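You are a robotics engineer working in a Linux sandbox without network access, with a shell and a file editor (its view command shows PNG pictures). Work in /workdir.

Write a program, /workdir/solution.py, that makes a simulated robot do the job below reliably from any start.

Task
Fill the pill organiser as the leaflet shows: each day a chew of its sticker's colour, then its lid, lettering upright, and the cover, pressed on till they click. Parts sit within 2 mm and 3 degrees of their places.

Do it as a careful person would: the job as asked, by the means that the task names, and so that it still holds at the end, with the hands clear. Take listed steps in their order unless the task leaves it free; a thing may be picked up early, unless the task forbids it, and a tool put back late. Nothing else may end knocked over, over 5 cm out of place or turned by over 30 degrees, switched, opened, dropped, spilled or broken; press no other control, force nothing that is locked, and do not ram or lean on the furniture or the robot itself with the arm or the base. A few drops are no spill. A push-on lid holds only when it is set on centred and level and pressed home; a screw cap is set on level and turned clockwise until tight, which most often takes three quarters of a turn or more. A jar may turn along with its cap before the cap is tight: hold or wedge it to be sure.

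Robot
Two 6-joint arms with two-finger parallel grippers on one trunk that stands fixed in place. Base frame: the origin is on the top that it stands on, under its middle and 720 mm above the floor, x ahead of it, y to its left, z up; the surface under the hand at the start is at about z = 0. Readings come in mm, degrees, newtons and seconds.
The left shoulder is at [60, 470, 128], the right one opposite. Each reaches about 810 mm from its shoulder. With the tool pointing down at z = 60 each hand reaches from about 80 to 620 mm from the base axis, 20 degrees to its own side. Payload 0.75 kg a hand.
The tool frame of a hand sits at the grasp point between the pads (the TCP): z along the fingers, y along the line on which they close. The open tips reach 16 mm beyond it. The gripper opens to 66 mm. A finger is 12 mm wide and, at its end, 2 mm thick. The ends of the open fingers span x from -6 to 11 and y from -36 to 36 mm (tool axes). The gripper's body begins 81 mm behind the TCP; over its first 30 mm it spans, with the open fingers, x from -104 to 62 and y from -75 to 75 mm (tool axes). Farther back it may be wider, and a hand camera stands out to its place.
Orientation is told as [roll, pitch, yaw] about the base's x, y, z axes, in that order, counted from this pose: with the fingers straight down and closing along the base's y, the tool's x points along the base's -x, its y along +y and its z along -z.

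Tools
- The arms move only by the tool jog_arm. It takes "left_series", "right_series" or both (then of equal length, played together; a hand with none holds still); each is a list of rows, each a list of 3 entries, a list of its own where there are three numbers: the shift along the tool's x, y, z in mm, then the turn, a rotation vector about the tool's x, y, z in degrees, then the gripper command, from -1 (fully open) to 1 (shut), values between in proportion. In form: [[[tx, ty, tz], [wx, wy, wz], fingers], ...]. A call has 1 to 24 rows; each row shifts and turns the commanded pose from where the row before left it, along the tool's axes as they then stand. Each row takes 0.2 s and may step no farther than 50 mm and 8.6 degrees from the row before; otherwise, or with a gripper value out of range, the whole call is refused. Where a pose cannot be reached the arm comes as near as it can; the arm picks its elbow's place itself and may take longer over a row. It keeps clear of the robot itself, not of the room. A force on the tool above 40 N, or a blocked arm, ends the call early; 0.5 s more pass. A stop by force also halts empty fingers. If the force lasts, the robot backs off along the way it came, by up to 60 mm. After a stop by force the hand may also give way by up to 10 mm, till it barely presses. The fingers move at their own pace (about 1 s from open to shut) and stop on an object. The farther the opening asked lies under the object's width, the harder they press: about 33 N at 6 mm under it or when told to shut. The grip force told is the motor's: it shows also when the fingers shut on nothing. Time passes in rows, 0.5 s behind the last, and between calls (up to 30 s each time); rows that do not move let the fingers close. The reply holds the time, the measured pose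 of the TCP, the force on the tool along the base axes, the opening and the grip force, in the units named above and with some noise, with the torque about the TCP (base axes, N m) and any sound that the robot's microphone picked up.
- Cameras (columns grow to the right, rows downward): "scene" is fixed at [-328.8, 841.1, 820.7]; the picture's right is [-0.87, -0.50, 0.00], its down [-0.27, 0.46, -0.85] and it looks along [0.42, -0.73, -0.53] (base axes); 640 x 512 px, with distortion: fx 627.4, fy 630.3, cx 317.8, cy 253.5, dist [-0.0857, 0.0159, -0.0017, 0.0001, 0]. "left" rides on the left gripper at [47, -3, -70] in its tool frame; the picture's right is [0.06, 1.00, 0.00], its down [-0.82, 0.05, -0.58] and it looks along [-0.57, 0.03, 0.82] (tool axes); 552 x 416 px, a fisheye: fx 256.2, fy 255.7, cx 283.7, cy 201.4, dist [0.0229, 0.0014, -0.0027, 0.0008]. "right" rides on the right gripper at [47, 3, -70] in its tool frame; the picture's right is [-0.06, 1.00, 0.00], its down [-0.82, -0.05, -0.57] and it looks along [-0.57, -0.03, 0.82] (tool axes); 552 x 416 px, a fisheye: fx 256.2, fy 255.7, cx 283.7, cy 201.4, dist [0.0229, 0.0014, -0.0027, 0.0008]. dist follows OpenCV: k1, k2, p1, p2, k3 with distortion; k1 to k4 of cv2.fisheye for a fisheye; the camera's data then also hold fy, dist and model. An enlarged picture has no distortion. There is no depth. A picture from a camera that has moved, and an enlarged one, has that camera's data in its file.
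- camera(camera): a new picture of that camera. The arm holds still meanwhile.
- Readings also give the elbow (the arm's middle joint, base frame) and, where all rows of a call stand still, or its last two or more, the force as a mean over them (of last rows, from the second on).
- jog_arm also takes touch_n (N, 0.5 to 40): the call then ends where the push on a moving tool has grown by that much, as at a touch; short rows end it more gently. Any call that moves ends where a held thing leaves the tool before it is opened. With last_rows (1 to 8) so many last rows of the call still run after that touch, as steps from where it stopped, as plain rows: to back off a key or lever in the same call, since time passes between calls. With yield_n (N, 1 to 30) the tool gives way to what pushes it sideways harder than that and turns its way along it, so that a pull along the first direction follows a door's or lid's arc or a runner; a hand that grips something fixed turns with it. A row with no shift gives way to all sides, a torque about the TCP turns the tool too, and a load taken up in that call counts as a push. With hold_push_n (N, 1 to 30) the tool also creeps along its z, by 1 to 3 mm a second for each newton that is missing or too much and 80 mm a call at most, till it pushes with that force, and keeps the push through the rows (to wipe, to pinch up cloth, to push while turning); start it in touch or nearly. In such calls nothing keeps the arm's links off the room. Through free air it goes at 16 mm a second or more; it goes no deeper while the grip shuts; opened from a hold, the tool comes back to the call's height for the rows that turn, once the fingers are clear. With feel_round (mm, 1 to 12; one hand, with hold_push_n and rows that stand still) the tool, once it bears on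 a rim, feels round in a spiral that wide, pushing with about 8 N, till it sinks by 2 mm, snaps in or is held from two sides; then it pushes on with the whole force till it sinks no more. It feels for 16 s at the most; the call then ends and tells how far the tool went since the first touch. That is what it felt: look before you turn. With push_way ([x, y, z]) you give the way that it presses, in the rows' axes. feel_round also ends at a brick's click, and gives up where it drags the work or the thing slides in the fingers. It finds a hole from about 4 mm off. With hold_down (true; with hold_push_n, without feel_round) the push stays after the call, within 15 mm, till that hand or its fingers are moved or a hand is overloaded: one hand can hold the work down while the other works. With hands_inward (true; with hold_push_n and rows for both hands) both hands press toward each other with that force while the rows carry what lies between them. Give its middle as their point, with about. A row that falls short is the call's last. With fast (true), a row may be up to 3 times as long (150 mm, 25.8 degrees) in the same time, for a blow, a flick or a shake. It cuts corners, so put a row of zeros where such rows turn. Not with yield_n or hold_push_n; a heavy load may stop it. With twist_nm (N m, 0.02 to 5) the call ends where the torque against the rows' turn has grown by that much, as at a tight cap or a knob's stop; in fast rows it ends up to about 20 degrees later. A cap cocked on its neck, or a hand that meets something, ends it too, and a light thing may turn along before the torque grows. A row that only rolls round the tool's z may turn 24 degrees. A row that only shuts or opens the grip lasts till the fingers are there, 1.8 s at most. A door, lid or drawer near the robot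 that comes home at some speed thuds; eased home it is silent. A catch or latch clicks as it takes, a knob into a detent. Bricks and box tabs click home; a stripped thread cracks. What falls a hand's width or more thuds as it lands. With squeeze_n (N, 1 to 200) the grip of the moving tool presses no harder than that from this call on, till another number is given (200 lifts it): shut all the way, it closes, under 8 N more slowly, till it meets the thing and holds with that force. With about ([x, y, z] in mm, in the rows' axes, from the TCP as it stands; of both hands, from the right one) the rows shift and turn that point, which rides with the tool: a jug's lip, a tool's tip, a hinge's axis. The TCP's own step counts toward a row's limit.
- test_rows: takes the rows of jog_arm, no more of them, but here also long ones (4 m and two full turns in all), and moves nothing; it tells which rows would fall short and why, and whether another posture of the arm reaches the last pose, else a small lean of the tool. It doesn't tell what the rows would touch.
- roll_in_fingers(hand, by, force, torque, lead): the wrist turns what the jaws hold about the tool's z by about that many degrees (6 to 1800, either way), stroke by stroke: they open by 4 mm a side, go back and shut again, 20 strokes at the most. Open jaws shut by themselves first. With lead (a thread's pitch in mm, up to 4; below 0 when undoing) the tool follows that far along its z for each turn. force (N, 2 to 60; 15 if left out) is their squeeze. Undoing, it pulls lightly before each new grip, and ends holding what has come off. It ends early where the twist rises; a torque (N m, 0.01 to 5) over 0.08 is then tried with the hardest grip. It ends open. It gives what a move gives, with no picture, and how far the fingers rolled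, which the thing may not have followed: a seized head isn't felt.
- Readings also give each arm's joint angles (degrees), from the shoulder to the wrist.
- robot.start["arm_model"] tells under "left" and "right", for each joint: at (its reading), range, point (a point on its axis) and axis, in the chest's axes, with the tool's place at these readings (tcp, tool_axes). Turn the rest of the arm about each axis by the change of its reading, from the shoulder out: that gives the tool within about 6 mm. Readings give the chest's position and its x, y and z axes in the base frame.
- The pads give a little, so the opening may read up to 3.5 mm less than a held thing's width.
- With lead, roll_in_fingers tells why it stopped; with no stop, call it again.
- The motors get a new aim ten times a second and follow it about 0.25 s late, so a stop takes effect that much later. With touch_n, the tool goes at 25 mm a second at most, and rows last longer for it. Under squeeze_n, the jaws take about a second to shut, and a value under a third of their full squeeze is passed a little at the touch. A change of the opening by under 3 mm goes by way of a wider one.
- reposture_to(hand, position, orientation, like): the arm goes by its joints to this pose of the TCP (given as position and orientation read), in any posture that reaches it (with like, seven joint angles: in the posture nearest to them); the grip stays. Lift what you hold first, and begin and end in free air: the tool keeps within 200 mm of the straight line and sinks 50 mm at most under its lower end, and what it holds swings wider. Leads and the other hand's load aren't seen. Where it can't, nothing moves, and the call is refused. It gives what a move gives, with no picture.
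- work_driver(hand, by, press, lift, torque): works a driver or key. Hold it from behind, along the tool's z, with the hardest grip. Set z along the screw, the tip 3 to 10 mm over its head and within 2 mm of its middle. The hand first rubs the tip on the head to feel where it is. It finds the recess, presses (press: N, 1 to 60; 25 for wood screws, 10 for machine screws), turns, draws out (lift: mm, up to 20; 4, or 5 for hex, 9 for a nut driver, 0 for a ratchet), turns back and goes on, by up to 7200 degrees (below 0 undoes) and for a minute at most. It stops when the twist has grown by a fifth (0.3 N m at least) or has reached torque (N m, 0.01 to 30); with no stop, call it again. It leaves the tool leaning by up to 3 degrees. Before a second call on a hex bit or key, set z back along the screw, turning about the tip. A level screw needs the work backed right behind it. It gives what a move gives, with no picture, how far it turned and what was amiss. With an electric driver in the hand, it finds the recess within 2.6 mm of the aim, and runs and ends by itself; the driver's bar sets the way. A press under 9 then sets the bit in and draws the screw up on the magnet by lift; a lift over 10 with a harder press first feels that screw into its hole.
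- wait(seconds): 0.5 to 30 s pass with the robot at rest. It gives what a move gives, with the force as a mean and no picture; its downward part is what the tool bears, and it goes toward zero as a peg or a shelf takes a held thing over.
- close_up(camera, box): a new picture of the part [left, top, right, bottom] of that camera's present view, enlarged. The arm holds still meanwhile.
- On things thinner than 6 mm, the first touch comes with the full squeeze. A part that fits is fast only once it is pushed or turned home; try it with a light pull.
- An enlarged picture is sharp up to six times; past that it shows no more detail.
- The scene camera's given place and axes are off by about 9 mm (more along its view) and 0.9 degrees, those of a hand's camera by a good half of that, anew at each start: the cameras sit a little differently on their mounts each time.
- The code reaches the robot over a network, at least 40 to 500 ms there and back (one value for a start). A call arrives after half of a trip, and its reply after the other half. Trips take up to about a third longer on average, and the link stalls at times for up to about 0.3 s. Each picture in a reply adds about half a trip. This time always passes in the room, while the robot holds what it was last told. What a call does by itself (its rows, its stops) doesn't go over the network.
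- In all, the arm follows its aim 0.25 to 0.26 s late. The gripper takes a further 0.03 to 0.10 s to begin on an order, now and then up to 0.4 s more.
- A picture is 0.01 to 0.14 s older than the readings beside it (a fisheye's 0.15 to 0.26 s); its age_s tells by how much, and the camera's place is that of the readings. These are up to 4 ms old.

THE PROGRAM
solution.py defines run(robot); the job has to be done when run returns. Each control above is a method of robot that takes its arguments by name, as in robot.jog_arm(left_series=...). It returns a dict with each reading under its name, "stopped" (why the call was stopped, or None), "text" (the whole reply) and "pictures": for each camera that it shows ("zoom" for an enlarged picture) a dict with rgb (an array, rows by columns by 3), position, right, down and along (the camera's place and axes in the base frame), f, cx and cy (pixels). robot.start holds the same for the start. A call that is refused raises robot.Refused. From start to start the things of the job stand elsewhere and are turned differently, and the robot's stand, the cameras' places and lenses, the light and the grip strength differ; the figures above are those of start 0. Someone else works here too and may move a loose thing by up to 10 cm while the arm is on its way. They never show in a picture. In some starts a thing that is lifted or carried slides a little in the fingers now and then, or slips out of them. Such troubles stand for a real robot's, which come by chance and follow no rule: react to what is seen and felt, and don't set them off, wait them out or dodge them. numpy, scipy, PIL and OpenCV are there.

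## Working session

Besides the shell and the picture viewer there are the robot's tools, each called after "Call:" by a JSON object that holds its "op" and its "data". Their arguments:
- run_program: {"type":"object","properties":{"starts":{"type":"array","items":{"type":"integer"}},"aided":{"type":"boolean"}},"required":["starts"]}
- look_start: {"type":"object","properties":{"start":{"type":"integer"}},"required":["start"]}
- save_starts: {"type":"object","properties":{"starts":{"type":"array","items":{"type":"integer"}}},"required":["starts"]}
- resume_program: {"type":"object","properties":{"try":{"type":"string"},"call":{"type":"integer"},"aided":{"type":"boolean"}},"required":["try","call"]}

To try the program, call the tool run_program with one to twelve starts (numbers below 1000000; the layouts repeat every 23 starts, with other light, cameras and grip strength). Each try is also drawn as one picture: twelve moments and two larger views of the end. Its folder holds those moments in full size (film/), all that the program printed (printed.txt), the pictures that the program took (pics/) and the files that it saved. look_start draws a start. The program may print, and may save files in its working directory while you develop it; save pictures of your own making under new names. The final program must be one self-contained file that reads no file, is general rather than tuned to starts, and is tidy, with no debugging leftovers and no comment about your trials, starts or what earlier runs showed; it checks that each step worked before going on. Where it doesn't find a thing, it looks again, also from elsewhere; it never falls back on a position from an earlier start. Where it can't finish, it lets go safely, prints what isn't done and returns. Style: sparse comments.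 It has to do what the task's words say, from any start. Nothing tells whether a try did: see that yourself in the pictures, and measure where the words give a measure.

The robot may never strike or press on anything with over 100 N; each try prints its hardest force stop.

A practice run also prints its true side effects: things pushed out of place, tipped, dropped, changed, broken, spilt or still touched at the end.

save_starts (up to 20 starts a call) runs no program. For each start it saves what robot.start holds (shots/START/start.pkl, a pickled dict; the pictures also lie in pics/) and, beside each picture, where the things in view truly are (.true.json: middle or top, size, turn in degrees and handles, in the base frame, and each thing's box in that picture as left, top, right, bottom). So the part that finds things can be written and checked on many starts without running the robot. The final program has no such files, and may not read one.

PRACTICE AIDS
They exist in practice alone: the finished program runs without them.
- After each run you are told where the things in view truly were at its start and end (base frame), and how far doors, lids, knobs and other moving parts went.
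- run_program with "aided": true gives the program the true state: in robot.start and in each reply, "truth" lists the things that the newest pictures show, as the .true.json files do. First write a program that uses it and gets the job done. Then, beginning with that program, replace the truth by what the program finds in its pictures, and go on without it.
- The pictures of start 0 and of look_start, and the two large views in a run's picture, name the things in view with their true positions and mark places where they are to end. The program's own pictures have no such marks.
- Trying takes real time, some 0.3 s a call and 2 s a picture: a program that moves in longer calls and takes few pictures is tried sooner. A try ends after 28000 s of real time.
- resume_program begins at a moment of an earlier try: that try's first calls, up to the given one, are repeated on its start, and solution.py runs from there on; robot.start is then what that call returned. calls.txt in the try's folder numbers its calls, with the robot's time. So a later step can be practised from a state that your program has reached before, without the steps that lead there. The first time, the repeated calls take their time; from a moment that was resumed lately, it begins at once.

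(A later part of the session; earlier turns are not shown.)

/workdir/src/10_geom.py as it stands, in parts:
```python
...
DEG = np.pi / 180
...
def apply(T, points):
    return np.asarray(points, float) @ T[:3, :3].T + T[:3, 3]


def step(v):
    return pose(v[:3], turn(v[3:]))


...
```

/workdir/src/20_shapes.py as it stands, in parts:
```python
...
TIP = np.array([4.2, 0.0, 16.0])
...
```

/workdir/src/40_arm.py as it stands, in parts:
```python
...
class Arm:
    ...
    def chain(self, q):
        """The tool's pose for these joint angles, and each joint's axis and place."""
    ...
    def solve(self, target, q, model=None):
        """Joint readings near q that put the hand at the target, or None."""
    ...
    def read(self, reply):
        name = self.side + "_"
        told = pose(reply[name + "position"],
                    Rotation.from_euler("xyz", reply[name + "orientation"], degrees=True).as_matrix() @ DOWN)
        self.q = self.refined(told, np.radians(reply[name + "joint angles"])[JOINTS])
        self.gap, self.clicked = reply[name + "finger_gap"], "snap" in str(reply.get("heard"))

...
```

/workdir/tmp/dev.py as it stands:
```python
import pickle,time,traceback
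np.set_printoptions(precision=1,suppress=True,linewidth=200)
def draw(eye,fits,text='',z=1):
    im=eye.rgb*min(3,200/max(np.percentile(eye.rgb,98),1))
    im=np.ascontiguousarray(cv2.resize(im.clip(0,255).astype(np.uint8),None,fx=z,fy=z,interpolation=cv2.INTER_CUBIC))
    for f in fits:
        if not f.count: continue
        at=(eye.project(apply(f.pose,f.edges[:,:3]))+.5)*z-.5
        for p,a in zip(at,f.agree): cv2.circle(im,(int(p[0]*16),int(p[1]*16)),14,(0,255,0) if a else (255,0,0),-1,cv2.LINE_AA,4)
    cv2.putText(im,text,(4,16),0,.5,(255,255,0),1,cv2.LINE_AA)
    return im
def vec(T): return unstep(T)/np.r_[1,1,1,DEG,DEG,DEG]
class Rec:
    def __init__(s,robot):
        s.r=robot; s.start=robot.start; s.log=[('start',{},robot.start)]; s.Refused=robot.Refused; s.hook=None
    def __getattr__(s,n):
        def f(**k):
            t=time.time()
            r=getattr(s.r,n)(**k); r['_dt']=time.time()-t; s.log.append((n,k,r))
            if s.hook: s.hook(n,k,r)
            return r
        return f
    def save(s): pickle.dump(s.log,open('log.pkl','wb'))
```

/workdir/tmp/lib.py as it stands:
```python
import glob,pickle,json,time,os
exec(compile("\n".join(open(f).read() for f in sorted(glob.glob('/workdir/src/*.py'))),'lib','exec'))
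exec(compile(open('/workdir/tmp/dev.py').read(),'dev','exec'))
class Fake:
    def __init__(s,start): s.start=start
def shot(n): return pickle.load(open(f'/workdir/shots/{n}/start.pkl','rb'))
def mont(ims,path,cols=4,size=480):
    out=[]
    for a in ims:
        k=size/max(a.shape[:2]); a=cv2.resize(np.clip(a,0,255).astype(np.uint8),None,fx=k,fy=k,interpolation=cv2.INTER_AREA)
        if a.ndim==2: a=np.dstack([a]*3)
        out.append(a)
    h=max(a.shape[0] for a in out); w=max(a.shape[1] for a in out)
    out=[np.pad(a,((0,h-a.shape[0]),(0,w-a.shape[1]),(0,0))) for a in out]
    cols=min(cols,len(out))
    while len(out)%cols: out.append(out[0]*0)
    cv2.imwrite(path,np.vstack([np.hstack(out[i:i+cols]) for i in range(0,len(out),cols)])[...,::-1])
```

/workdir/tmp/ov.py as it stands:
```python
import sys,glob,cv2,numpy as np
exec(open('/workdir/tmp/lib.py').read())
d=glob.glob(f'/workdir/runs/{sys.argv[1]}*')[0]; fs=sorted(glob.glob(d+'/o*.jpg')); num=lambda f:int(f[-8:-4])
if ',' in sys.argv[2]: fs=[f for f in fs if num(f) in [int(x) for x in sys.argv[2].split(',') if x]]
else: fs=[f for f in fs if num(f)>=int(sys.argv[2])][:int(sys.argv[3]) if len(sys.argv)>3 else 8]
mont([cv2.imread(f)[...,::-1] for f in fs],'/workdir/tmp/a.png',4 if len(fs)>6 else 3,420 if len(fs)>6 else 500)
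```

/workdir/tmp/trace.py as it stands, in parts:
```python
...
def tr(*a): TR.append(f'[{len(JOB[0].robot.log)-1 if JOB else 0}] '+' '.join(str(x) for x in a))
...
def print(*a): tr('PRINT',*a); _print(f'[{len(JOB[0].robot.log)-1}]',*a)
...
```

Call:
{"op": "run_program", "data": {"starts": [0,1,12], "aided": true}}

```text
start 0: the program ran to its end; ended at 570 s after 440 calls; force stops 0; side effects: none; picture: runs/014_start0/film.png
truly, at the start (base frame, mm): calcium chew middle [345.0, 181.0, 7.0], turned -69.0 degrees; iron chew middle [140.0, 135.0, 7.0], turned -126.0 degrees; calcium chew middle [183.0, -38.0, 7.0], turned -140.0 degrees; zinc chew middle [352.0, 103.0, 7.0], turned -167.0 degrees; iron chew middle [348.0, 287.0, 7.0], turned -123.0 degrees; calcium chew middle [226.0, 66.0, 7.0], turned 55.0 degrees; zinc chew middle [80.0, -60.0, 7.0], turned -177.0 degrees; monday lid middle [256.0, -294.0, 8.0], turned 91.0 degrees; tuesday lid middle [434.0, -341.0, 8.0], turned -75.0 degrees; wednesday lid middle [562.0, -345.0, 8.0], turned 71.0 degrees; thursday lid middle [157.0, -145.0, 8.0], turned 151.0 degrees; friday lid middle [350.0, -343.0, 8.0], turned 74.0 degrees; saturday lid middle [256.0, -513.0, 8.0], turned 51.0 degrees; sunday lid middle [232.0, -186.0, 8.0], turned -5.0 degrees; organiser cover middle [452.0, -57.0, 13.0], turned -78.0 degrees; pill organiser middle [318.0, -90.0, 20.0], turned -90.0 degrees
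truly, at the end (base frame, mm): calcium chew middle [333.0, 43.0, 25.0], turned -121.0 degrees; iron chew middle [140.0, 135.0, 7.0], turned -126.0 degrees; calcium chew middle [183.0, -38.0, 7.0], turned -140.0 degrees; iron chew middle [337.0, 3.0, 24.0], turned -104.0 degrees; calcium chew middle [175.0, 39.0, 7.0], turned 90.0 degrees; zinc chew middle [80.0, -60.0, 7.0], turned -177.0 degrees; monday lid middle [256.0, -294.0, 8.0], turned 91.0 degrees; tuesday lid middle [434.0, -341.0, 8.0], turned -75.0 degrees; wednesday lid middle [562.0, -345.0, 8.0], turned 71.0 degrees; thursday lid middle [157.0, -145.0, 8.0], turned 151.0 degrees; friday lid middle [350.0, -343.0, 8.0], turned 74.0 degrees; saturday lid middle [256.0, -513.0, 8.0], turned 51.0 degrees; sunday lid middle [232.0, -186.0, 8.0], turned -5.0 degrees; organiser cover middle [452.0, -57.0, 13.0], turned -78.0 degrees; price ticket middle [230.0, 392.0, 29.0], turned -90.0 degrees; price ticket middle [230.0, 480.0, 29.0], turned -90.0 degrees
[176] the organiser is not seen well enough
[197] the organiser is not seen well enough
[224] the organiser is not seen well enough
[246] the organiser is not seen well enough
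[269] the organiser is not seen well enough
[293] the organiser is not seen well enough
[314] the organiser is not seen well enough
[340] the organiser is not seen well enough
[364] the organiser is not seen well enough
[384] the organiser is not seen well enough
[407] the organiser is not seen well enough
[429] the organiser is not seen well enough
[438] Stopped: too many tries
c0:1.7/0.4 c1:? calls 441 clock 570.1 real 828

start 1: the program ran to its end; ended at 1217 s after 801 calls; force stops 0; side effects: none; picture: runs/014_start1/film.png
truly, at the start (base frame, mm): calcium chew middle [414.0, 141.0, 7.0], turned 129.0 degrees; iron chew middle [479.0, 79.0, 7.0], turned -35.0 degrees; calcium chew middle [250.0, 106.0, 7.0], turned 116.0 degrees; zinc chew middle [328.0, 137.0, 7.0], turned -13.0 degrees; iron chew middle [298.0, 89.0, 7.0], turned 137.0 degrees; calcium chew middle [164.0, 64.0, 7.0], turned -97.0 degrees; zinc chew middle [284.0, 249.0, 7.0], turned -161.0 degrees; monday lid middle [516.0, -401.0, 8.0], turned 30.0 degrees; tuesday lid middle [203.0, -277.0, 8.0], turned 90.0 degrees; wednesday lid middle [403.0, -488.0, 8.0], turned -127.0 degrees; thursday lid middle [366.0, -322.0, 8.0], turned 23.0 degrees; friday lid middle [122.0, -92.0, 8.0], turned -55.0 degrees; saturday lid middle [264.0, -370.0, 8.0], turned -128.0 degrees; sunday lid middle [187.0, -446.0, 8.0], turned -122.0 degrees; organiser cover middle [463.0, -138.0, 13.0], turned -82.0 degrees; pill organiser middle [318.0, -90.0, 20.0], turned -90.0 degrees
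truly, at the end (base frame, mm): calcium chew middle [330.0, 9.0, 17.0], turned 91.0 degrees; iron chew middle [328.0, -131.0, 22.0], turned -90.0 degrees; calcium chew middle [331.0, -176.0, 24.0], turned -74.0 degrees; zinc chew middle [204.0, -20.0, 7.0], turned 0.0 degrees; iron chew middle [330.0, -24.0, 18.0], turned 180.0 degrees; calcium chew middle [332.0, -62.0, 19.0], turned -89.0 degrees; zinc chew middle [331.0, -98.0, 21.0], turned 88.0 degrees; monday lid middle [516.0, -401.0, 8.0], turned 30.0 degrees; tuesday lid middle [203.0, -277.0, 8.0], turned 90.0 degrees; wednesday lid middle [403.0, -488.0, 8.0], turned -127.0 degrees; thursday lid middle [366.0, -322.0, 8.0], turned 23.0 degrees; friday lid middle [122.0, -92.0, 8.0], turned -55.0 degrees; saturday lid middle [264.0, -370.0, 8.0], turned -128.0 degrees; sunday lid middle [187.0, -446.0, 8.0], turned -122.0 degrees; organiser cover middle [463.0, -138.0, 13.0], turned -82.0 degrees; lane divider middle [377.0, 443.0, 30.0], turned -90.0 degrees
[132] the brown chew has shifted in the fingers
[356] the green chew has shifted in the fingers
[429] the brown chew was missed
[455] the brown chew was missed
[473] the brown chew was missed
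[640] the organiser is not seen well enough
[670] the organiser is not seen well enough
[696] the organiser is not seen well enough
[725] the organiser is not seen well enough
[750] the organiser is not seen well enough
[769] the organiser is not seen well enough
[792] the organiser is not seen well enough
[800] Stopped: too many tries
c0:2.1/2.6 c1:3.6/0.2 c2:? c3:0.2/1.8 c4:? c5:? calls 802 clock 1216.4 real 1611

start 12: the program ran to its end; ended at 1637 s after 1138 calls; force stops 0; side effects: none; picture: runs/014_start12/film.png
truly, at the start (base frame, mm): calcium chew middle [485.0, -35.0, 7.0], turned -35.0 degrees; iron chew middle [231.0, -191.0, 7.0], turned -112.0 degrees; calcium chew middle [479.0, 150.0, 7.0], turned 156.0 degrees; zinc chew middle [259.0, 152.0, 7.0], turned 116.0 degrees; iron chew middle [392.0, 125.0, 7.0], turned 86.0 degrees; calcium chew middle [186.0, 159.0, 7.0], turned -52.0 degrees; zinc chew middle [178.0, -117.0, 7.0], turned -145.0 degrees; monday lid middle [354.0, -439.0, 8.0], turned 15.0 degrees; tuesday lid middle [193.0, -461.0, 8.0], turned -69.0 degrees; wednesday lid middle [48.0, -275.0, 8.0], turned -40.0 degrees; thursday lid middle [195.0, -369.0, 8.0], turned 37.0 degrees; friday lid middle [411.0, -392.0, 8.0], turned -1.0 degrees; saturday lid middle [395.0, -305.0, 8.0], turned -14.0 degrees; sunday lid middle [164.0, -258.0, 8.0], turned -28.0 degrees; organiser cover middle [424.0, -82.0, 13.0], turned -90.0 degrees; pill organiser middle [318.0, -90.0, 20.0], turned -90.0 degrees
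truly, at the end (base frame, mm): calcium chew middle [331.0, -369.0, 28.0], turned 96.0 degrees; iron chew middle [336.0, -326.0, 26.0], turned 77.0 degrees; calcium chew middle [357.0, -260.0, 26.0], turned 164.0 degrees; zinc chew middle [320.0, -403.0, 26.0], turned 161.0 degrees; iron chew middle [367.0, -222.0, 26.0], turned -109.0 degrees; calcium chew middle [376.0, -192.0, 25.0], turned 64.0 degrees; zinc chew middle [347.0, -290.0, 26.0], turned -108.0 degrees; tuesday lid middle [193.0, -461.0, 8.0], turned -69.0 degrees; wednesday lid middle [48.0, -275.0, 8.0], turned -40.0 degrees; thursday lid middle [195.0, -369.0, 8.0], turned 37.0 degrees; friday lid middle [411.0, -392.0, 8.0], turned -1.0 degrees; saturday lid middle [400.0, -303.0, 8.0], turned -19.0 degrees; sunday lid middle [164.0, -258.0, 8.0], turned -28.0 degrees; organiser cover middle [475.0, -81.0, 13.0], turned -70.0 degrees; price ticket middle [230.0, 392.0, 29.0], turned -90.0 degrees; lane divider middle [377.0, 443.0, 30.0], turned -90.0 degrees
[385] the brown chew has shifted in the fingers
[572] the green chew has shifted in the fingers
[647] the right arm was stopped: stopped in row 11 (right hand): the arm was blocked (hand on something outside); the commanded pose is now the measured one
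[873] no Monday lid was found
[960] no Monday lid was found
[1047] no Monday lid was found
[1134] no Monday lid was found
[1137] Stopped: too many tries
c0:0.6/3.5 c1:4.1/2.4 c2:2.2/0.6 c3:1.3/0.5 c4:3.1/0.3 c5:1.2/2.8 c6:? calls 1139 clock 1636.8 real 2823
```

```bash
cd /workdir && sed -n '14,75p' runs/014_start1/trace.txt | cut -c1-220
```

```text
[30] SURVEY [314.8 -90.8   0.    0.    0.   -0.4] ['pink', 'brown', 'pink', 'green', 'brown', 'pink', 'green'] [('Tuesday lid', 197, -277, 0.45), ('Saturday lid', 258, -370, 0.63), ('pink chew', 247, 104, 1.31), ('brown 
[30] PLAN pink chew left (0, 0) [413.6 139.1 -45. ] -> [327.6  17.1  10.  -90.4]
[35]   measure pink chew 0.92 115 [-0.6 -0.1  1.8  0.7  0.1  0.5]
[37]   measure pink chew 1.00 124 [ 0.1  0.  -0.6 -0.   0.  -0. ]
[38]   settle 1.4
[40]   settle 0.57
[41]   pick True pink chew 17.7 [-0.5  0.  -0.2  0.   0.1  0. ]
[43]   measure pink chew 0.92 72 [ 0.8 -0.1  1.   0.   0.2  0.1]
[43]   org True 0.86 201 [ 0.9  0.  -0.9 -0.1  0.1  0.1]
[43]   on seat [ 3.1 -1.6 32.7  0.3  0.4 -0.2]
[46]   settle 0.4
[47]   measure pink chew 0.95 74 [ 0.1  0.  -1.2  0.2 -0.4  0.1]
[47]   org True 0.82 204 [-0.1  0.2  0.3  0.   0.  -0.1]
[47]   on seat [ 0.1 -0.4 24.5 -0.3 -0.8  0.1]
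[56]   settle 0.81
[57]   measure pink chew 0.51 42 [ 1.   0.4 -1.7  0.2 -0.4 -0.1]
[57]   org True 0.70 225 [ 0.1  0.  -0.  -0.1 -0.1  0.1]
[57]   on seat [ 0.8 -0.6  6.2  0.8 -0.8 -0.2]
[66]   settle 0.78
[67]   measure pink chew 0.50 35 [ 0.8 -0.1 -1.6 -0.  -0.3 -0. ]
[67]   org True 0.70 199 [ 0.   0.2 -0.   0.1  0.   0. ]
[67]   on seat [ 1.4 -0.4 -1.3 -0.9 -0.2  0. ]
[71]   settle 0.42
[72]   measure pink chew 0.55 32 [ 0.9 -0.2  0.  -0.1 -0.5  0.1]
[72]   org True 0.73 220 [ 0.1  0.  -0.3  0.2 -0.  -0.1]
[72]   on seat [ 0.9 -0.5  1.  -1.5 -0.4  0.2]
[80]   settle 2.51
[81]   measure pink chew 0.54 35 [-0.4  0.1  0.6  0.  -0.1  0. ]
[81]   org True 0.69 211 [-0.2 -0.3  0.  -0.  -0.1 -0. ]
[81]   on seat [-2.1 -1.7  1.1 -2.4 -0.1 -0. ]
[84]   settle 0.31
[85]   measure pink chew 0.54 34 [ 0.2  0.1 -1.5  0.2 -0.7 -0.1]
[85]   org True 0.77 205 [-0.1  0.2  0.1 -0.2  0.   0.1]
[85]   on seat [ 0.5 -0.4 -0.1 -0.1 -0.  -0.1]
[89]   org True 0.92 240 [ 0.1 -0.1 -0.4 -0.2  0.2  0.1]
[89]   measure pink chew 0.46 49 [-2.1 -0.6 -0.1 -0.  -0.   2.6]
[89] DONE pink chew 0 [-2.1 -0.6 -0.1 -0.  -0.   2.6] truth [-1.  2. 16.] yaw 2 tilt 0
[89] PLAN brown chew left (0, 0) [296.   88.6 -45. ] -> [327.3 -18.8  10.  -90.4]
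[94]   measure brown chew 0.82 93 [ 0.9  0.4 -3.6  0.1  0.2  1.7]
[96]   measure brown chew 0.98 122 [-0.6  0.1  1.4 -0.3  0.3 -0.1]
[97]   settle 0.58
[99]   settle 0.17
[100]   pick True brown chew 17.8 [-0.1  0.   0.   0.  -0.   0. ]
[102]   measure brown chew 0.79 48 [ 2.3  0.2 -1.7  0.  -0.3 -0.2]
[102]   org True 0.88 396 [ 0.1  0.1  0.  -0.2  0.3  0. ]
[102]   on seat [ 2.5 -3.  26.7 -0.1  0.1 -0.2]
[111]   settle 1.45
[112]   measure brown chew 0.78 58 [-0.5  0.   0.9 -0.1  0.9  0.1]
[112]   org True 0.85 390 [ 0.2 -0.2  0.  -0.1  0.  -0. ]
[112]   on seat [-0.4  0.4 28.4 -0.8 -0.1  0.2]
[121]   settle 1.6
[122]   measure brown chew 0.47 28 [ 0.1  0.4 -0.1  0.1  0.  -0.2]
[122]   org True 0.73 396 [-0.3  0.1 -0.1  0.1  0.   0. ]
[122]   on seat [-0.9 -0.5  5.3  1.1  0.6 -0.2]
[131]   settle 1.33
[132]   measure brown chew 0.41 38 [-0.1  0.1 -0.2 -0.1 -0.1  0.2]
[132] PRINT the brown chew has shifted in the fingers
[134]   measure brown chew 0.95 75 [-1.2 -0.5  2.4 -0.5 -2.2  0.4]
[139]   settle 0.99
[142] PLAN brown chew left (0, 0) [200.6 -19.6 179.6] -> [327.4 -18.8  10.  -90.4]
[147]   measure brown chew 0.92 115 [-1.2 -0.3  0.3  1.8 -0.7 -0.6]
[149]   measure brown chew 0.86 109 [ 0.4  0.2 -1.   0.2 -0.   0.3]
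```

```bash
cd /workdir && python3 tmp/ov.py 014_start1/ 37,43,47,57,67,85,89,122, ; ls runs/014_start1/o00* | head -30 | tr '\n' ' '
```

```text
runs/014_start1/o0001.jpg runs/014_start1/o0002.jpg runs/014_start1/o0005.jpg runs/014_start1/o0007.jpg runs/014_start1/o0009.jpg runs/014_start1/o0011.jpg runs/014_start1/o0013.jpg runs/014_start1/o0015.jpg runs/014_start1/o0017.jpg runs/014_start1/o0020.jpg runs/014_start1/o0022.jpg runs/014_start1/o0024.jpg runs/014_start1/o0026.jpg runs/014_start1/o0028.jpg runs/014_start1/o0030.jpg runs/014_start1/o0034.jpg runs/014_start1/o0035.jpg runs/014_start1/o0037.jpg runs/014_start1/o0043.jpg runs/014_start1/o0047.jpg runs/014_start1/o0057.jpg runs/014_start1/o0067.jpg runs/014_start1/o0072.jpg runs/014_start1/o0081.jpg runs/014_start1/o0085.jpg runs/014_start1/o0089.jpg runs/014_start1/o0093.jpg runs/014_start1/o0094.jpg runs/014_start1/o0096.jpg Traceback (most recent call last):
  File "/workdir/tmp/ov.py", line 6, in <module>
    mont([cv2.imread(f)[...,::-1] for f in fs],'/workdir/tmp/a.png',4 if len(fs)>6 else 3,420 if len(fs)>6 else 500)
    ~~~~^^^^^^^^^^^^^^^^^^^^^^^^^^^^^^^^^^^^^^^^^^^^^^^^^^^^^^^^^^^^^^^^^^^^^^^^^^^^^^^^^^^^^^^^^^^^^^^^^^^^^^^^^^^^
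  File "<string>", line 13, in mont
ValueError: max() iterable argument is empty
```

View /workdir/tmp/a.png

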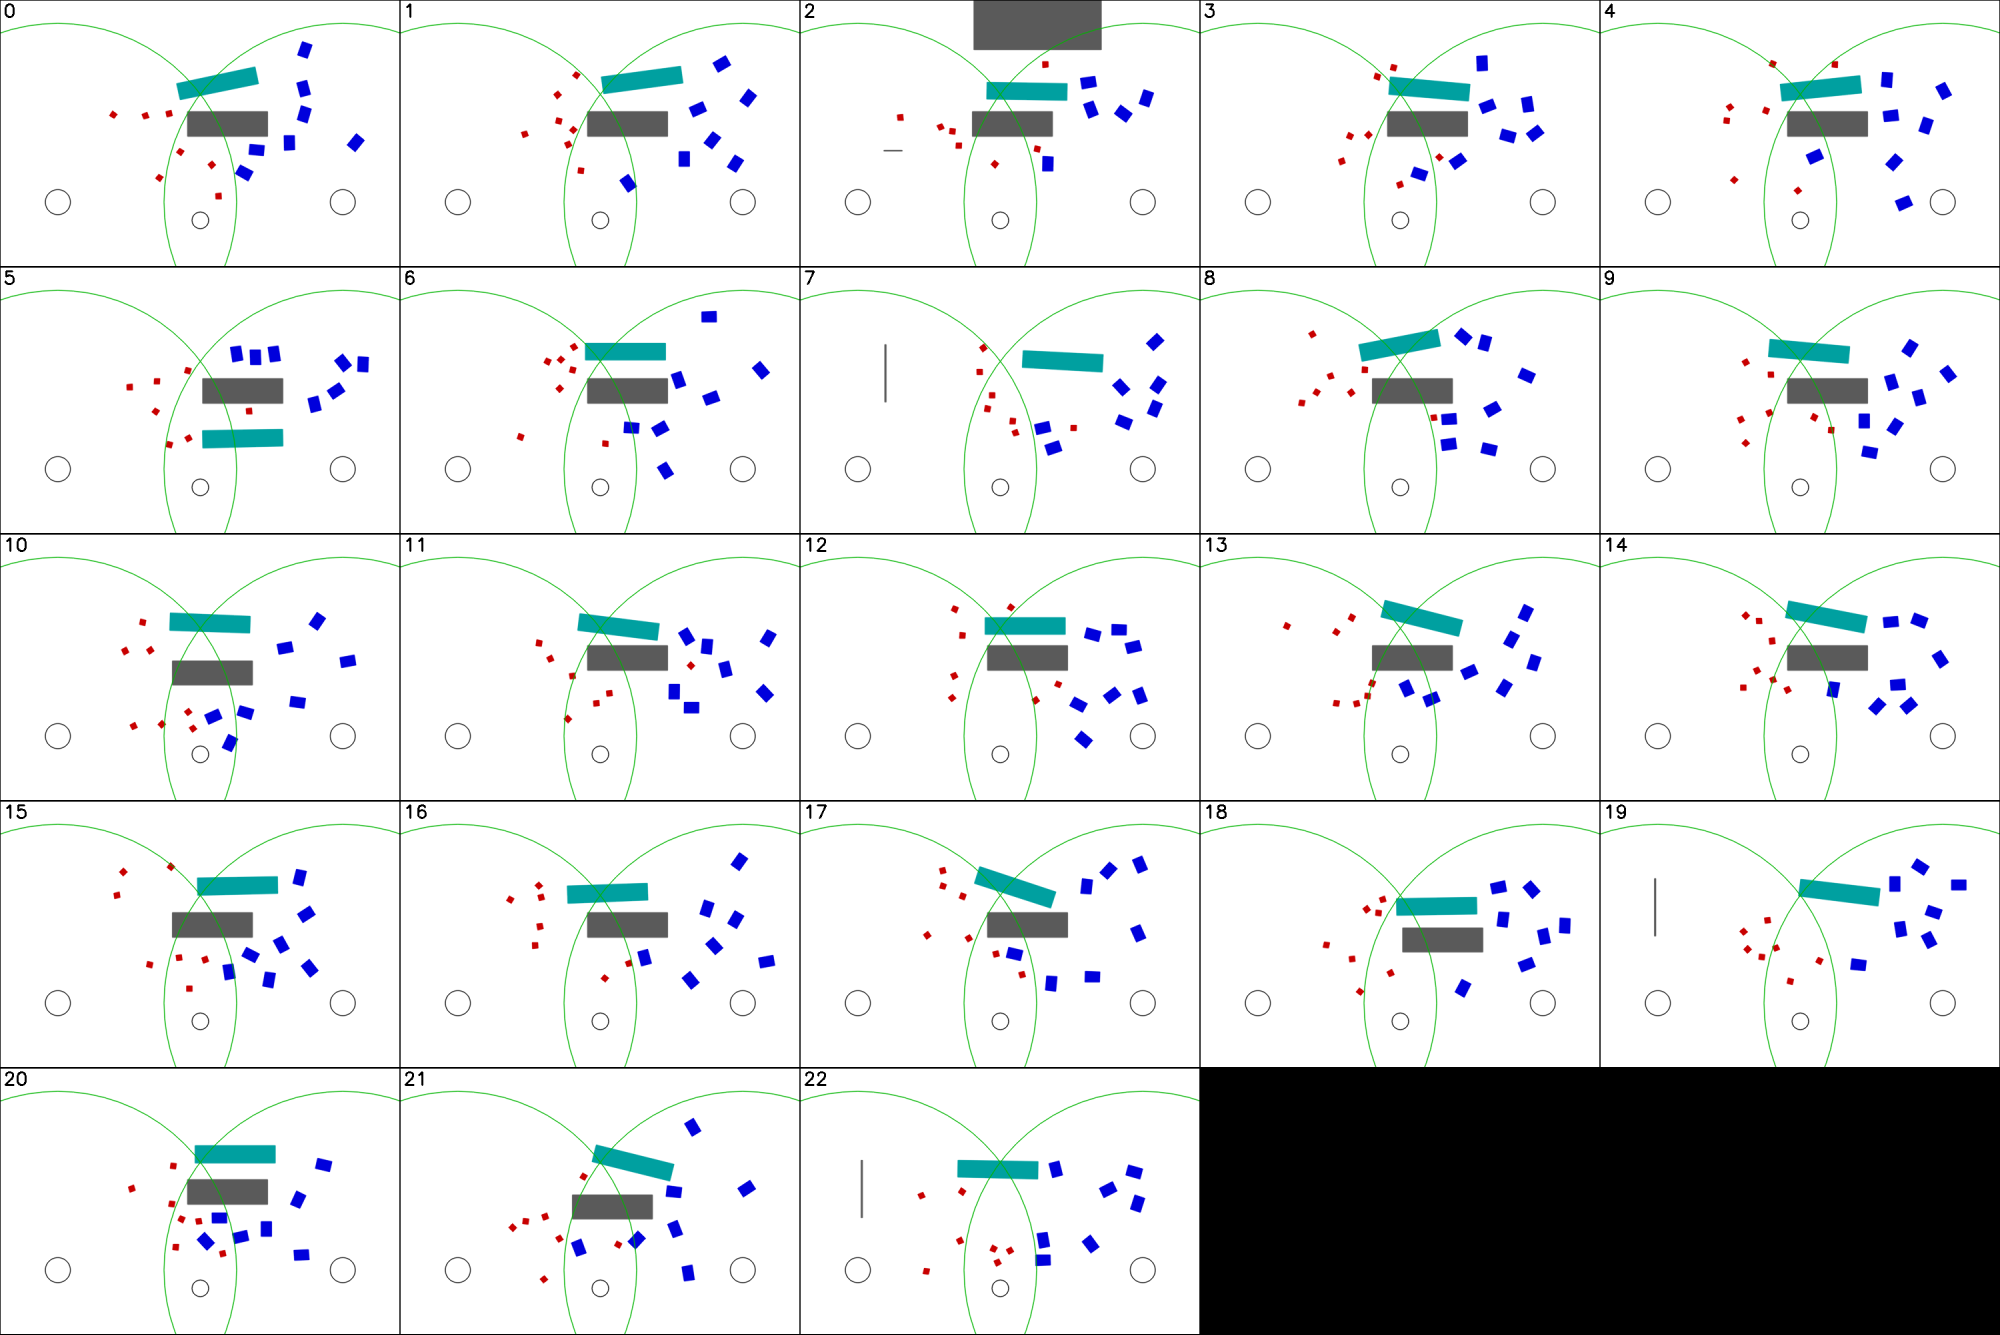

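```bash
cd /workdir && sed -i "s|d=glob.glob(f'/workdir/runs/{sys.argv\[1\]}\*')\[0\]|d=f'/workdir/runs/{sys.argv[1]}'|; 1a import os; os.path.exists('/workdir/tmp/a.png') and os.remove('/workdir/tmp/a.png')" tmp/ov.py && python3 tmp/ov.py 014_start1 37,43,47,57,67,85,89,122, && grep -n "DONE\|PRINT" runs/014_start1/trace.txt runs/014_start12/trace.txt runs/014_start0/trace.txt| cut -d: -f3- | cut -c1-150 | grep DONE
```

```text
[89] DONE pink chew 0 [-2.1 -0.6 -0.1 -0.  -0.   2.6] truth [-1.  2. 16.] yaw 2 tilt 0
[217] DONE brown chew 1 [-3.5  0.9 -0.1  0.   0.  -0.2] truth [ 0.  3. 16.] yaw 1 tilt 0
[287] DONE pink chew 2 None truth [ 2.  0. 16.] yaw 0 tilt 0
[413] DONE green chew 3 [ 0.2 -0.1 -0.  -0.  -0.  -1.8] truth [ 0. -0. 16.] yaw -2 tilt 0
[549] DONE brown chew 4 None truth [-2.  0. 16.] yaw -1 tilt 0
[604] DONE pink chew 5 None truth [-1.  2. 64.] yaw 0 tilt 14
[116] DONE pink chew 0 [ 0.6  0.1  0.  -0.1  0.   3.5] truth [ 1.  0. 16.] yaw 0 tilt 0
[198] DONE brown chew 1 [-3.6 -2.  -0.1 -0.   0.   2.4] truth [-2.  3. 16.] yaw 3 tilt 0
[276] DONE pink chew 2 [-2.1  0.3 -0.3  0.   0.  -0.6] truth [ 0. -3. 16.] yaw -1 tilt 0
[339] DONE green chew 3 [ 0.2  1.3 -0.1  0.1 -0.  -0.5] truth [-1.  0. 16.] yaw -1 tilt 0
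[459] DONE brown chew 4 [-3.1 -0.  -0.1  0.   0.  -0.3] truth [ 1. -3. 16.] yaw -1 tilt 0
[501] DONE pink chew 5 [ 1.2 -0.2  0.3 -0.2  0.   2.8] truth [ 1.  1. 16.] yaw 1 tilt 0
[644] DONE green chew 6 None truth [-2.  3. 63.] yaw 0 tilt 12
[88] DONE pink chew 0 [-1.7 -0.4 -0.1 -0.   0.1 -0.4] truth [ 1. -2. 16.] yaw 0 tilt 0
[156] DONE brown chew 1 None truth [ 0. -0. 61.] yaw 0 tilt 13
```

View /workdir/tmp/a.png

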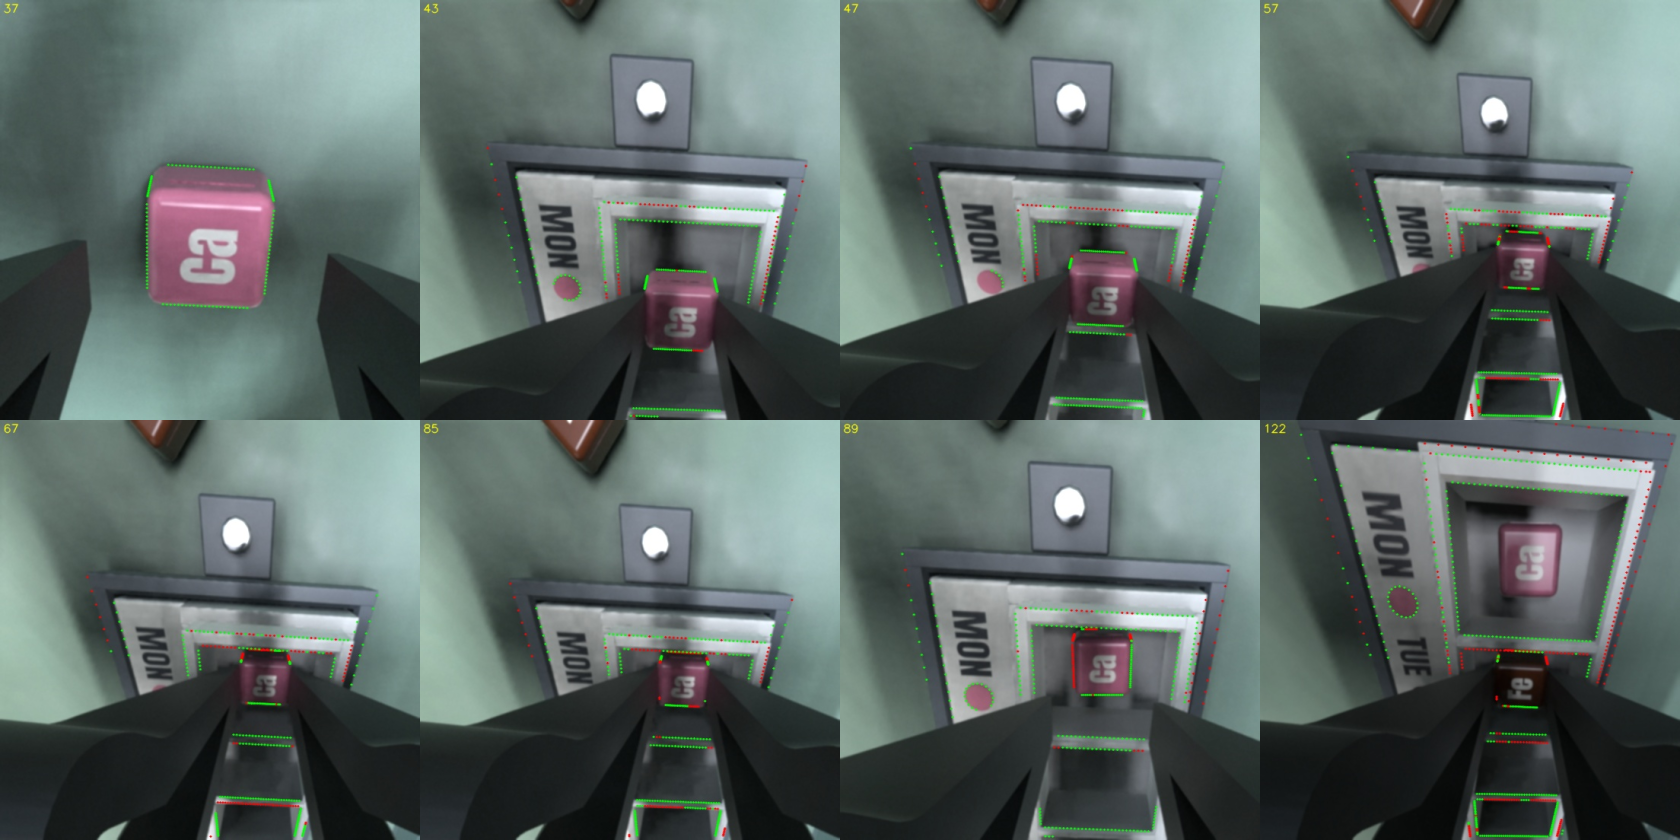

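```bash
cd /workdir && cat > tmp/t12.py <<'E'
import pickle,sys,numpy as np
for run in ('014_start0','014_start1','014_start12'):
    log=pickle.load(open(f'runs/{run}/log.pkl','rb')); tr=open(f'runs/{run}/trace.txt').read().split('\n')
    for l in tr:
        if 'DONE' in l:
            n=int(l[1:l.index(']')]); side='left' if 'left_series' in log[n-1][1] else 'right'
            out=[]
            for i in range(n-4,n):
                k,a,r=log[i]
                if k!='jog_arm': k,a,r=log[i-1]
                out.append(f"g{r[side+'_finger_gap']} f{r[side+'_grasp_force']} z{r[side+'_position'][2]} Fz{r[side+'_contact_force'][2]}")
            seat=[x for x in tr[:tr.index(l)] if 'on seat' in x][-1].split('seat')[1]
            print(run[4:],n,side[0],' | '.join(out),seat,l.split('truth')[1])
E
python3 tmp/t12.py; python3 tmp/ov.py 014_start0 130 6; grep -A28 "^\[12[0-9]\]" runs/014_start0/trace.txt | head -30 | cut -c1-120
```

```text
start0 88 l g17.7 f4.8 z36.9 Fz-2.9 | g21.6 f0.0 z37.2 Fz-1.3 | g21.6 f0.1 z50.1 Fz-5.6 | g21.6 f0.1 z84.3 Fz-5.8  [-0.6  0.1  0.5  0.8  0.3  0.1]  [ 1. -2. 16.] yaw 0 tilt 0
start0 156 l g17.7 f3.6 z34.3 Fz1.4 | g19.4 f0.1 z34.4 Fz1.4 | g19.4 f0.0 z40.2 Fz-7.7 | g20.1 f0.1 z82.7 Fz-6.9  [-0.4  0.  -0.2  0.   0.   0.3]  [ 0. -0. 61.] yaw 0 tilt 13
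start1 89 l g17.7 f4.7 z37.5 Fz0.1 | g21.7 f0.1 z37.0 Fz0.7 | g21.7 f0.0 z47.9 Fz-6.5 | g21.7 f0.0 z80.8 Fz-5.4  [ 0.5 -0.4 -0.1 -0.1 -0.  -0.1]  [-1.  2. 16.] yaw 2 tilt 0
start1 217 l g17.6 f5.0 z36.2 Fz-1.0 | g21.6 f0.0 z34.4 Fz-0.3 | g21.6 f0.0 z47.4 Fz-5.8 | g21.6 f0.0 z81.5 Fz-5.2  [ 0.2 -0.3  0.1  0.4  0.8 -0.1]  [ 0.  3. 16.] yaw 1 tilt 0
start1 287 r g17.7 f4.1 z35.8 Fz-0.5 | g21.7 f0.1 z35.9 Fz0.5 | g21.7 f0.1 z45.1 Fz-5.7 | g21.7 f0.0 z78.6 Fz-5.0  [-1.8 -2.6  2.7  0.5 -0.3  0.6]  [ 2.  0. 16.] yaw 0 tilt 0
start1 413 r g17.8 f3.4 z36.9 Fz-5.0 | g21.8 f0.0 z37.3 Fz-1.4 | g21.8 f0.0 z52.0 Fz-4.1 | g21.8 f0.1 z79.7 Fz-5.6  [ 0.4 -0.3  0.  -0.4 -0.1  0.3]  [ 0. -0. 16.] yaw -2 tilt 0
start1 549 r g17.8 f3.1 z34.6 Fz1.7 | g21.8 f0.1 z35.0 Fz-1.2 | g21.8 f0.0 z47.8 Fz-6.4 | g21.8 f0.1 z78.8 Fz-5.5  [ 0.5 -0.2 -0.  -0.  -0.1  0.2]  [-2.  0. 16.] yaw -1 tilt 0
start1 604 r g17.6 f5.5 z30.5 Fz6.8 | g19.8 f0.1 z30.6 Fz2.7 | g20.0 f0.0 z38.2 Fz-7.0 | g20.6 f0.1 z80.1 Fz-5.4  [-0.4  0.7 -0.4  0.1 -1.3 -0.7]  [-1.  2. 64.] yaw 0 tilt 14
start12 116 l g17.7 f3.2 z37.3 Fz1.2 | g21.7 f0.0 z36.8 Fz-1.4 | g21.7 f0.0 z45.7 Fz-6.9 | g21.7 f0.1 z79.7 Fz-5.7  [ 0.6  0.4 -0.   2.2 -0.5  0.3]  [ 1.  0. 16.] yaw 0 tilt 0
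start12 198 l g17.7 f3.4 z37.4 Fz1.4 | g21.7 f0.0 z39.0 Fz0.4 | g21.7 f0.1 z46.2 Fz-5.0 | g21.7 f0.1 z81.0 Fz-5.6  [ 0.4 -0.1  0.9 -0.9 -0.9  0.2]  [-2.  3. 16.] yaw 3 tilt 0
start12 276 l g17.7 f3.1 z33.7 Fz-1.0 | g21.7 f0.1 z35.6 Fz-2.5 | g21.7 f0.0 z48.0 Fz-1.4 | g21.7 f0.1 z74.7 Fz0.2  [ 0.2  0.6 -2.1 -0.3 -1.8 -0. ]  [ 0. -3. 16.] yaw -1 tilt 0
start12 339 r g17.7 f4.2 z38.3 Fz-4.7 | g21.7 f0.0 z38.5 Fz-2.5 | g21.7 f0.0 z51.8 Fz-6.7 | g21.7 f0.0 z83.1 Fz-6.0  [ 1.3  0.7 -0.5 -1.1 -0.4 -0.2]  [-1.  0. 16.] yaw -1 tilt 0
start12 459 r g17.7 f4.3 z36.8 Fz0.6 | g21.7 f0.0 z36.8 Fz-0.5 | g21.7 f0.1 z49.7 Fz-6.4 | g21.7 f0.1 z82.9 Fz-5.7  [-0.7 -0.5 -3.3  1.  -0.2 -0.1]  [ 1. -3. 16.] yaw -1 tilt 0
start12 501 r g17.7 f6.3 z41.2 Fz4.7 | g21.7 f0.1 z41.3 Fz-1.5 | g21.7 f0.1 z54.5 Fz-6.7 | g21.7 f0.0 z84.1 Fz-6.9  [ 0.6 -0.4  1.  -0.1  0.2  0.2]  [ 1.  1. 16.] yaw 1 tilt 0
start12 644 r g17.7 f3.9 z32.4 Fz-4.1 | g19.8 f0.1 z32.5 Fz-3.0 | g19.8 f0.1 z45.0 Fz-8.8 | g20.1 f0.0 z81.9 Fz-7.3  [ 0.8  2.1  2.3  0.7 -0.5  0.3]  [-2.  3. 63.] yaw 0 tilt 12
[122]   settle 0.38
[123]   measure brown chew 0.94 61 [ 0.3  0.  -0.4  0.3  0.  -0.2]
[123]   org True 0.79 377 [ 0.5 -0.4  1.4 -0.  -0.1  0. ]
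[123]   on seat [ 0.1 -0.2 23.4  0.1 -0.3 -0.1]
[132]   settle 1.24
[133]   measure brown chew 0.63 59 [ 1.5 -0.4 -1.7 -0.1 -0.5  0. ]
[133]   org True 0.72 498 [ 0.1 -0.   0.   0.   0.  -0. ]
[133]   on seat [ 2.7 -0.2  5.9  0.8 -0.6  0.1]
[136]   settle 0.49
[137]   measure brown chew 0.82 45 [-3.   0.6  3.6  0.1  0.6 -0.1]
[137]   org True 0.73 504 [-1.6  0.4 -0.3  0.2  0.2  0. ]
[137]   on seat [-3.   1.9 10.5  1.6  0.5  0. ]
[145]   settle 1.1
[146]   measure brown chew 0.89 60 [-0.6 -0.   0.6 -0.  -0.4  0.3]
[146]   org True 0.67 469 [ 1.3  0.3 -0.6 -0.1 -0.1  0. ]
[146]   on seat [ 0.6 -0.7  8.2  2.  -1.3  0.4]
[151]   settle 0.49
[152]   measure brown chew 0.56 47 [ 0.1 -0.3 -0.2  0.1 -0.1  0. ]
[152]   org True 0.70 368 [ 0.4 -1.   0.9 -0.1 -0.  -0.1]
[152]   on seat [-0.4  0.  -0.2  0.   0.   0.3]
[156]   org False 0.14 63 [-0.4  1.  -1.6 -0.2  0.3  0. ]
[156] DONE brown chew 1 None truth [ 0. -0. 61.] yaw 0 tilt 13
[156] PLAN pink chew right (0, 0) [230.4  68.6 -33.7] -> [335.7 -50.9  10.   90.3]
[162]   measure pink chew 0.67 88 [-0.1  0.2  0.9 -0.1 -0.1 -0.6]
[164]   measure pink chew 0.85 107 [ 0.   0.1 -0.1  0.1 -0.1 -0.2]
[165]   settle 0.81
[172]   settle 0.5
[173]   pick True pink chew 17.7 [ 0.2  0.  -0.9  0.  -0.2  0. ]
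[176]   measure pink chew 0.94 78 [-0.7  0.1  1.4 -0.1 -0.1 -0.1]
[176]   org False 0.29 120 [-2.6 -2.4 -4.   0.9  0.9  0.5]
```

```bash
cd /workdir && cat > tmp/t13.py <<'E'
import pickle,sys,numpy as np,collections
for run in sys.argv[1:]:
    log=pickle.load(open(f'runs/{run}/log.pkl','rb')); d=collections.defaultdict(list)
    for k,a,r in log[1:]:
        n=len(a.get('left_series') or a.get('right_series') or [])
        d[k+('' if k!='jog_arm' else '1' if n==1 else 'N')+('p' if r.get('pictures') else '')].append((r['_dt'],n))
    print(run,{k:(len(v),round(np.mean([x[0] for x in v]),2),int(np.sum([x[0] for x in v])),int(np.sum([x[1] for x in v]))) for k,v in d.items()})
E
python3 tmp/t13.py 014_start0 014_start1 014_start12; du -sh runs; df -h /workdir | tail -1; wc -l src/*.py | tail -1
```

```text
014_start0 {'close_upp': (68, np.float64(1.66), 112, 0), 'jog_armN': (149, np.float64(2.79), 415, 1331), 'camerap': (27, np.float64(2.18), 58, 0), 'test_rows': (36, np.float64(0.85), 30, 621), 'jog_arm1': (160, np.float64(1.02), 163, 160)}
014_start1 {'close_upp': (110, np.float64(2.05), 225, 0), 'jog_armN': (220, np.float64(2.92), 643, 1823), 'camerap': (36, np.float64(2.31), 83, 0), 'test_rows': (52, np.float64(1.06), 55, 814), 'jog_arm1': (383, np.float64(1.41), 538, 383)}
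014_start12 {'close_upp': (93, np.float64(1.73), 160, 0), 'jog_armN': (389, np.float64(4.01), 1561, 4252), 'camerap': (243, np.float64(1.79), 435, 0), 'test_rows': (36, np.float64(0.79), 28, 531), 'jog_arm1': (377, np.float64(1.11), 418, 377)}
1.2G	runs
/dev/vda        252G  2.7G   79G   4% /
 1406 total
```

```bash
cd /workdir && wc -l src/*.py | tr '\n' ' '; cat > tmp/t14.py <<'E'
exec(open('/workdir/tmp/lib.py').read())
import sys
np.set_printoptions(precision=2)
log=pickle.load(open(f'runs/{sys.argv[1]}/log.pkl','rb')); arms={s:Arm(Fake(log[0][2]),s) for s in('left','right')}
cmd={s:a.q.copy() for s,a in arms.items()}
for i,(n,k,r) in enumerate(log[1:int(sys.argv[3])],1):
    if n!='jog_arm': continue
    s='left' if 'left_series' in k else 'right'; a=arms[s]; T=a.chain(cmd[s])[0]; q0=a.q; c0=cmd[s]; p0=apply(a.chain(q0)[0],TIP)
    for row in k[s+'_series']:
        T=T@step(np.r_[row[0],np.radians(row[1])]); cmd[s]=a.solve(T,cmd[s],lambda q:a.chain(q)[0])
    a.read(r)
    if r['stopped']: cmd[s]=a.q.copy()
    if i>=int(sys.argv[2]): print(i,len(k[s+'_series']),'dcmd',(cmd[s]-c0)/DEG,'dq',(a.q-q0)/DEG,'lag',(cmd[s]-a.q)/DEG,'tip',apply(a.chain(a.q)[0],TIP)-p0)
print(a.q/DEG)
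E
python3 tmp/t14.py 014_start1 103 132 | sed 's/  */ /g'
```

```text
   90 src/10_geom.py   193 src/20_shapes.py   138 src/30_eye.py   208 src/35_find.py   270 src/40_arm.py    65 src/50_world.py    62 src/55_table.py   380 src/60_job.py  1406 total 103 4 dcmd [-0.66 -1.82 0.84 0.01 -0.52 -0.19] dq [-0.63 -0.22 1.08 -0.05 -0.79 -0.29] lag [-0.03 -1.55 0.41 -0.01 -0.13 0.13] tip [ 4.97 4.13 -3.49]
104 1 dcmd [ 0. -0.36 0.17 0.7 -0. -0.14] dq [ 0. -0.06 0.02 0.36 -0.01 -0.01] lag [-0.03 -1.85 0.56 0.33 -0.12 0.01] tip [-1.18 -0.66 0.38]
105 1 dcmd [-0. -0.3 0.16 0.38 0. -0.12] dq [ 0.02 -0.42 0.17 0.4 -0.09 -0. ] lag [-0.05 -1.73 0.55 0.31 -0.03 -0.11] tip [-1.35 -1.04 3.16]
106 1 dcmd [ 0. -0. 0.13 0. -0. -0.1 ] dq [-0. -0.04 0.01 -0. 0.03 -0.01] lag [-0.04 -1.7 0.67 0.31 -0.05 -0.21] tip [0. 0.1 0.3]
107 1 dcmd [ 0. -0. 0.21 0. -0.2 -0.1 ] dq [-0. -0.16 0.49 -0.04 -0.03 0. ] lag [-0.04 -1.54 0.39 0.35 -0.22 -0.32] tip [-0.63 1.59 -0.98]
108 1 dcmd [ 0. -0. -0. 0. -0.3 -0.08] dq [-0.06 -0.04 0. 0.44 0.02 -0.59] lag [ 0.02 -1.5 0.39 -0.08 -0.53 0.19] tip [-0.87 -0.46 0.28]
109 1 dcmd [-0.16 -0. 0. 0. -0.29 0.43] dq [-0.05 -0.03 -0.02 -0.04 -0.52 0.16] lag [-0.09 -1.47 0.41 -0.04 -0.3 0.47] tip [ 1.57 -1.54 0.36]
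110 1 dcmd [-0. 0. 0.19 0. 0. 0.1 ] dq [-0.1 -0.01 -0.01 -0. 0.01 -0.01] lag [ 0.02 -1.47 0.61 -0.04 -0.31 0.57] tip [0.89 0.5 0.1 ]
111 1 dcmd [-0. 0. 0.19 0.17 -0. 0. ] dq [-0.02 -0.09 0.12 0.05 -0.1 0.18] lag [ 0.03 -1.38 0.69 0.09 -0.21 0.38] tip [-0.01 -0.03 0.29]
113 6 dcmd [ 0.65 1.48 3.39 -0.98 -4.01 0.15] dq [ 0.52 -0.09 3.39 -0.69 -3.75 0.31] lag [ 0.16 0.19 0.69 -0.21 -0.47 0.23] tip [ -2.35 -0.92 -16.7 ]
114 1 dcmd [-0. 0.41 0. -0.32 -0.22 -0. ] dq [ 0.01 0.77 0.02 -0.5 -0.03 0.08] lag [ 0.16 -0.17 0.67 -0.03 -0.67 0.16] tip [ 0.92 2.05 -7.53]
115 1 dcmd [ 0.05 -1.68 0.05 -0. -0.24 0. ] dq [ 0.17 -0.16 0.06 -0. -0.35 0.19] lag [ 0.03 -1.69 0.66 -0.03 -0.56 -0.02] tip [-0.84 -2. 1.17]
116 1 dcmd [-0. -0.17 0. -0.28 -0. 0. ] dq [ 0.03 -0.14 0.09 0. 0.06 0.02] lag [ 0. -1.73 0.57 -0.32 -0.62 -0.05] tip [-0.4 0.2 0.9]
117 1 dcmd [ 0. -0.1 0. -0.34 -0.08 0. ] dq [ 0.03 -0.15 0.05 -0.45 -0.34 -0. ] lag [-0.03 -1.67 0.53 -0.21 -0.35 -0.04] tip [ 1.88 -0.55 1.29]
118 1 dcmd [ 0. -0. -0. -0. 0.54 0.1 ] dq [-0.03 -0.04 -0.13 -0.26 0.71 -0.03] lag [ 0. -1.64 0.66 0.06 -0.52 0.09] tip [0.2 2.37 1.15]
119 1 dcmd [ 0.15 0. 0.28 -0. -0.76 0.27] dq [ 0.06 -0.05 -0.03 0.04 -0.45 0.17] lag [ 0.09 -1.59 0.97 0.01 -0.83 0.19] tip [ 0.25 -2.04 0.56]
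120 1 dcmd [ 0.06 0. 0.3 -0. -0.19 0.08] dq [ 0.07 0.02 0.3 -0.05 -0.45 0.1 ] lag [ 0.08 -1.6 0.97 0.06 -0.57 0.17] tip [-0.27 -0.52 -1.71]
121 1 dcmd [ 0. -0. -0. 0. 0.52 -0. ] dq [ 0.02 -0.12 0.56 0. 0. 0.02] lag [ 0.06 -1.49 0.41 0.06 -0.05 0.15] tip [-1.26 2.01 -1.77]
123 4 dcmd [-0.77 1.89 -0.91 1.48 -0.48 -0.69] dq [-0.49 0.48 -0.81 1.04 -0.16 -0.13] lag [-0.21 -0.08 0.31 0.51 -0.36 -0.42] tip [ 2.37 -2.45 -0.78]
124 1 dcmd [ 0. 0.34 0. 0.31 0.8 -0.37] dq [-0.2 0.31 -0.11 0.86 0.53 -0.83] lag [-0.01 -0.06 0.43 -0.04 -0.09 0.04] tip [-2.07 1.27 -2.59]
125 1 dcmd [-0. 0.11 0. -0. 0.09 0.34] dq [-0.02 0.03 -0.03 0. 0. 0.18] lag [ 0. 0.02 0.46 -0.04 -0. 0.21] tip [ 0.18 0. -0.1 ]
126 1 dcmd [-0. 0.1 0. 0. 0.11 -0. ] dq [ 0.01 0.04 0.16 -0.04 0.13 0.01] lag [-0. 0.09 0.3 0.01 -0.02 0.19] tip [-0.53 1.18 -1.17]
127 1 dcmd [ 0. -0. -0. -0. -0.46 0. ] dq [ 0. 0.52 -0.71 0. -0.05 0. ] lag [-0.01 -0.43 1.01 0. -0.43 0.19] tip [ 1.13 -2.15 -1.42]
128 1 dcmd [ 0. -0. -0.25 0. 1.07 -0. ] dq [-0.04 -0.03 0.13 0.09 0.62 -0.06] lag [ 0.03 -0.4 0.63 -0.08 0.03 0.25] tip [-1.32 2.56 -0.35]
129 1 dcmd [ 0. -0. -0.32 -0. 0.13 -0. ] dq [ 0.01 0.01 -0.35 0. 0.8 -0.01] lag [ 0.02 -0.41 0.66 -0.08 -0.65 0.25] tip [-0.76 1.21 1.83]
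130 1 dcmd [ 0. -0. 0. -0. -1. 0.] dq [-0. 0.02 -0.33 0. -1.04 0.01] lag [ 0.03 -0.44 0.99 -0.09 -0.6 0.25] tip [ 2.57 -4.72 1.3 ]
131 1 dcmd [-0. 0.15 0. 0. 0.91 -0. ] dq [-0.02 0. 0.4 0.04 -0.04 -0.02] lag [ 0.05 -0.29 0.6 -0.13 0.35 0.27] tip [-0.76 1.48 -2.07]
[ 61.54 49.5 49.04 -1.6 82.17 -26.68]
```

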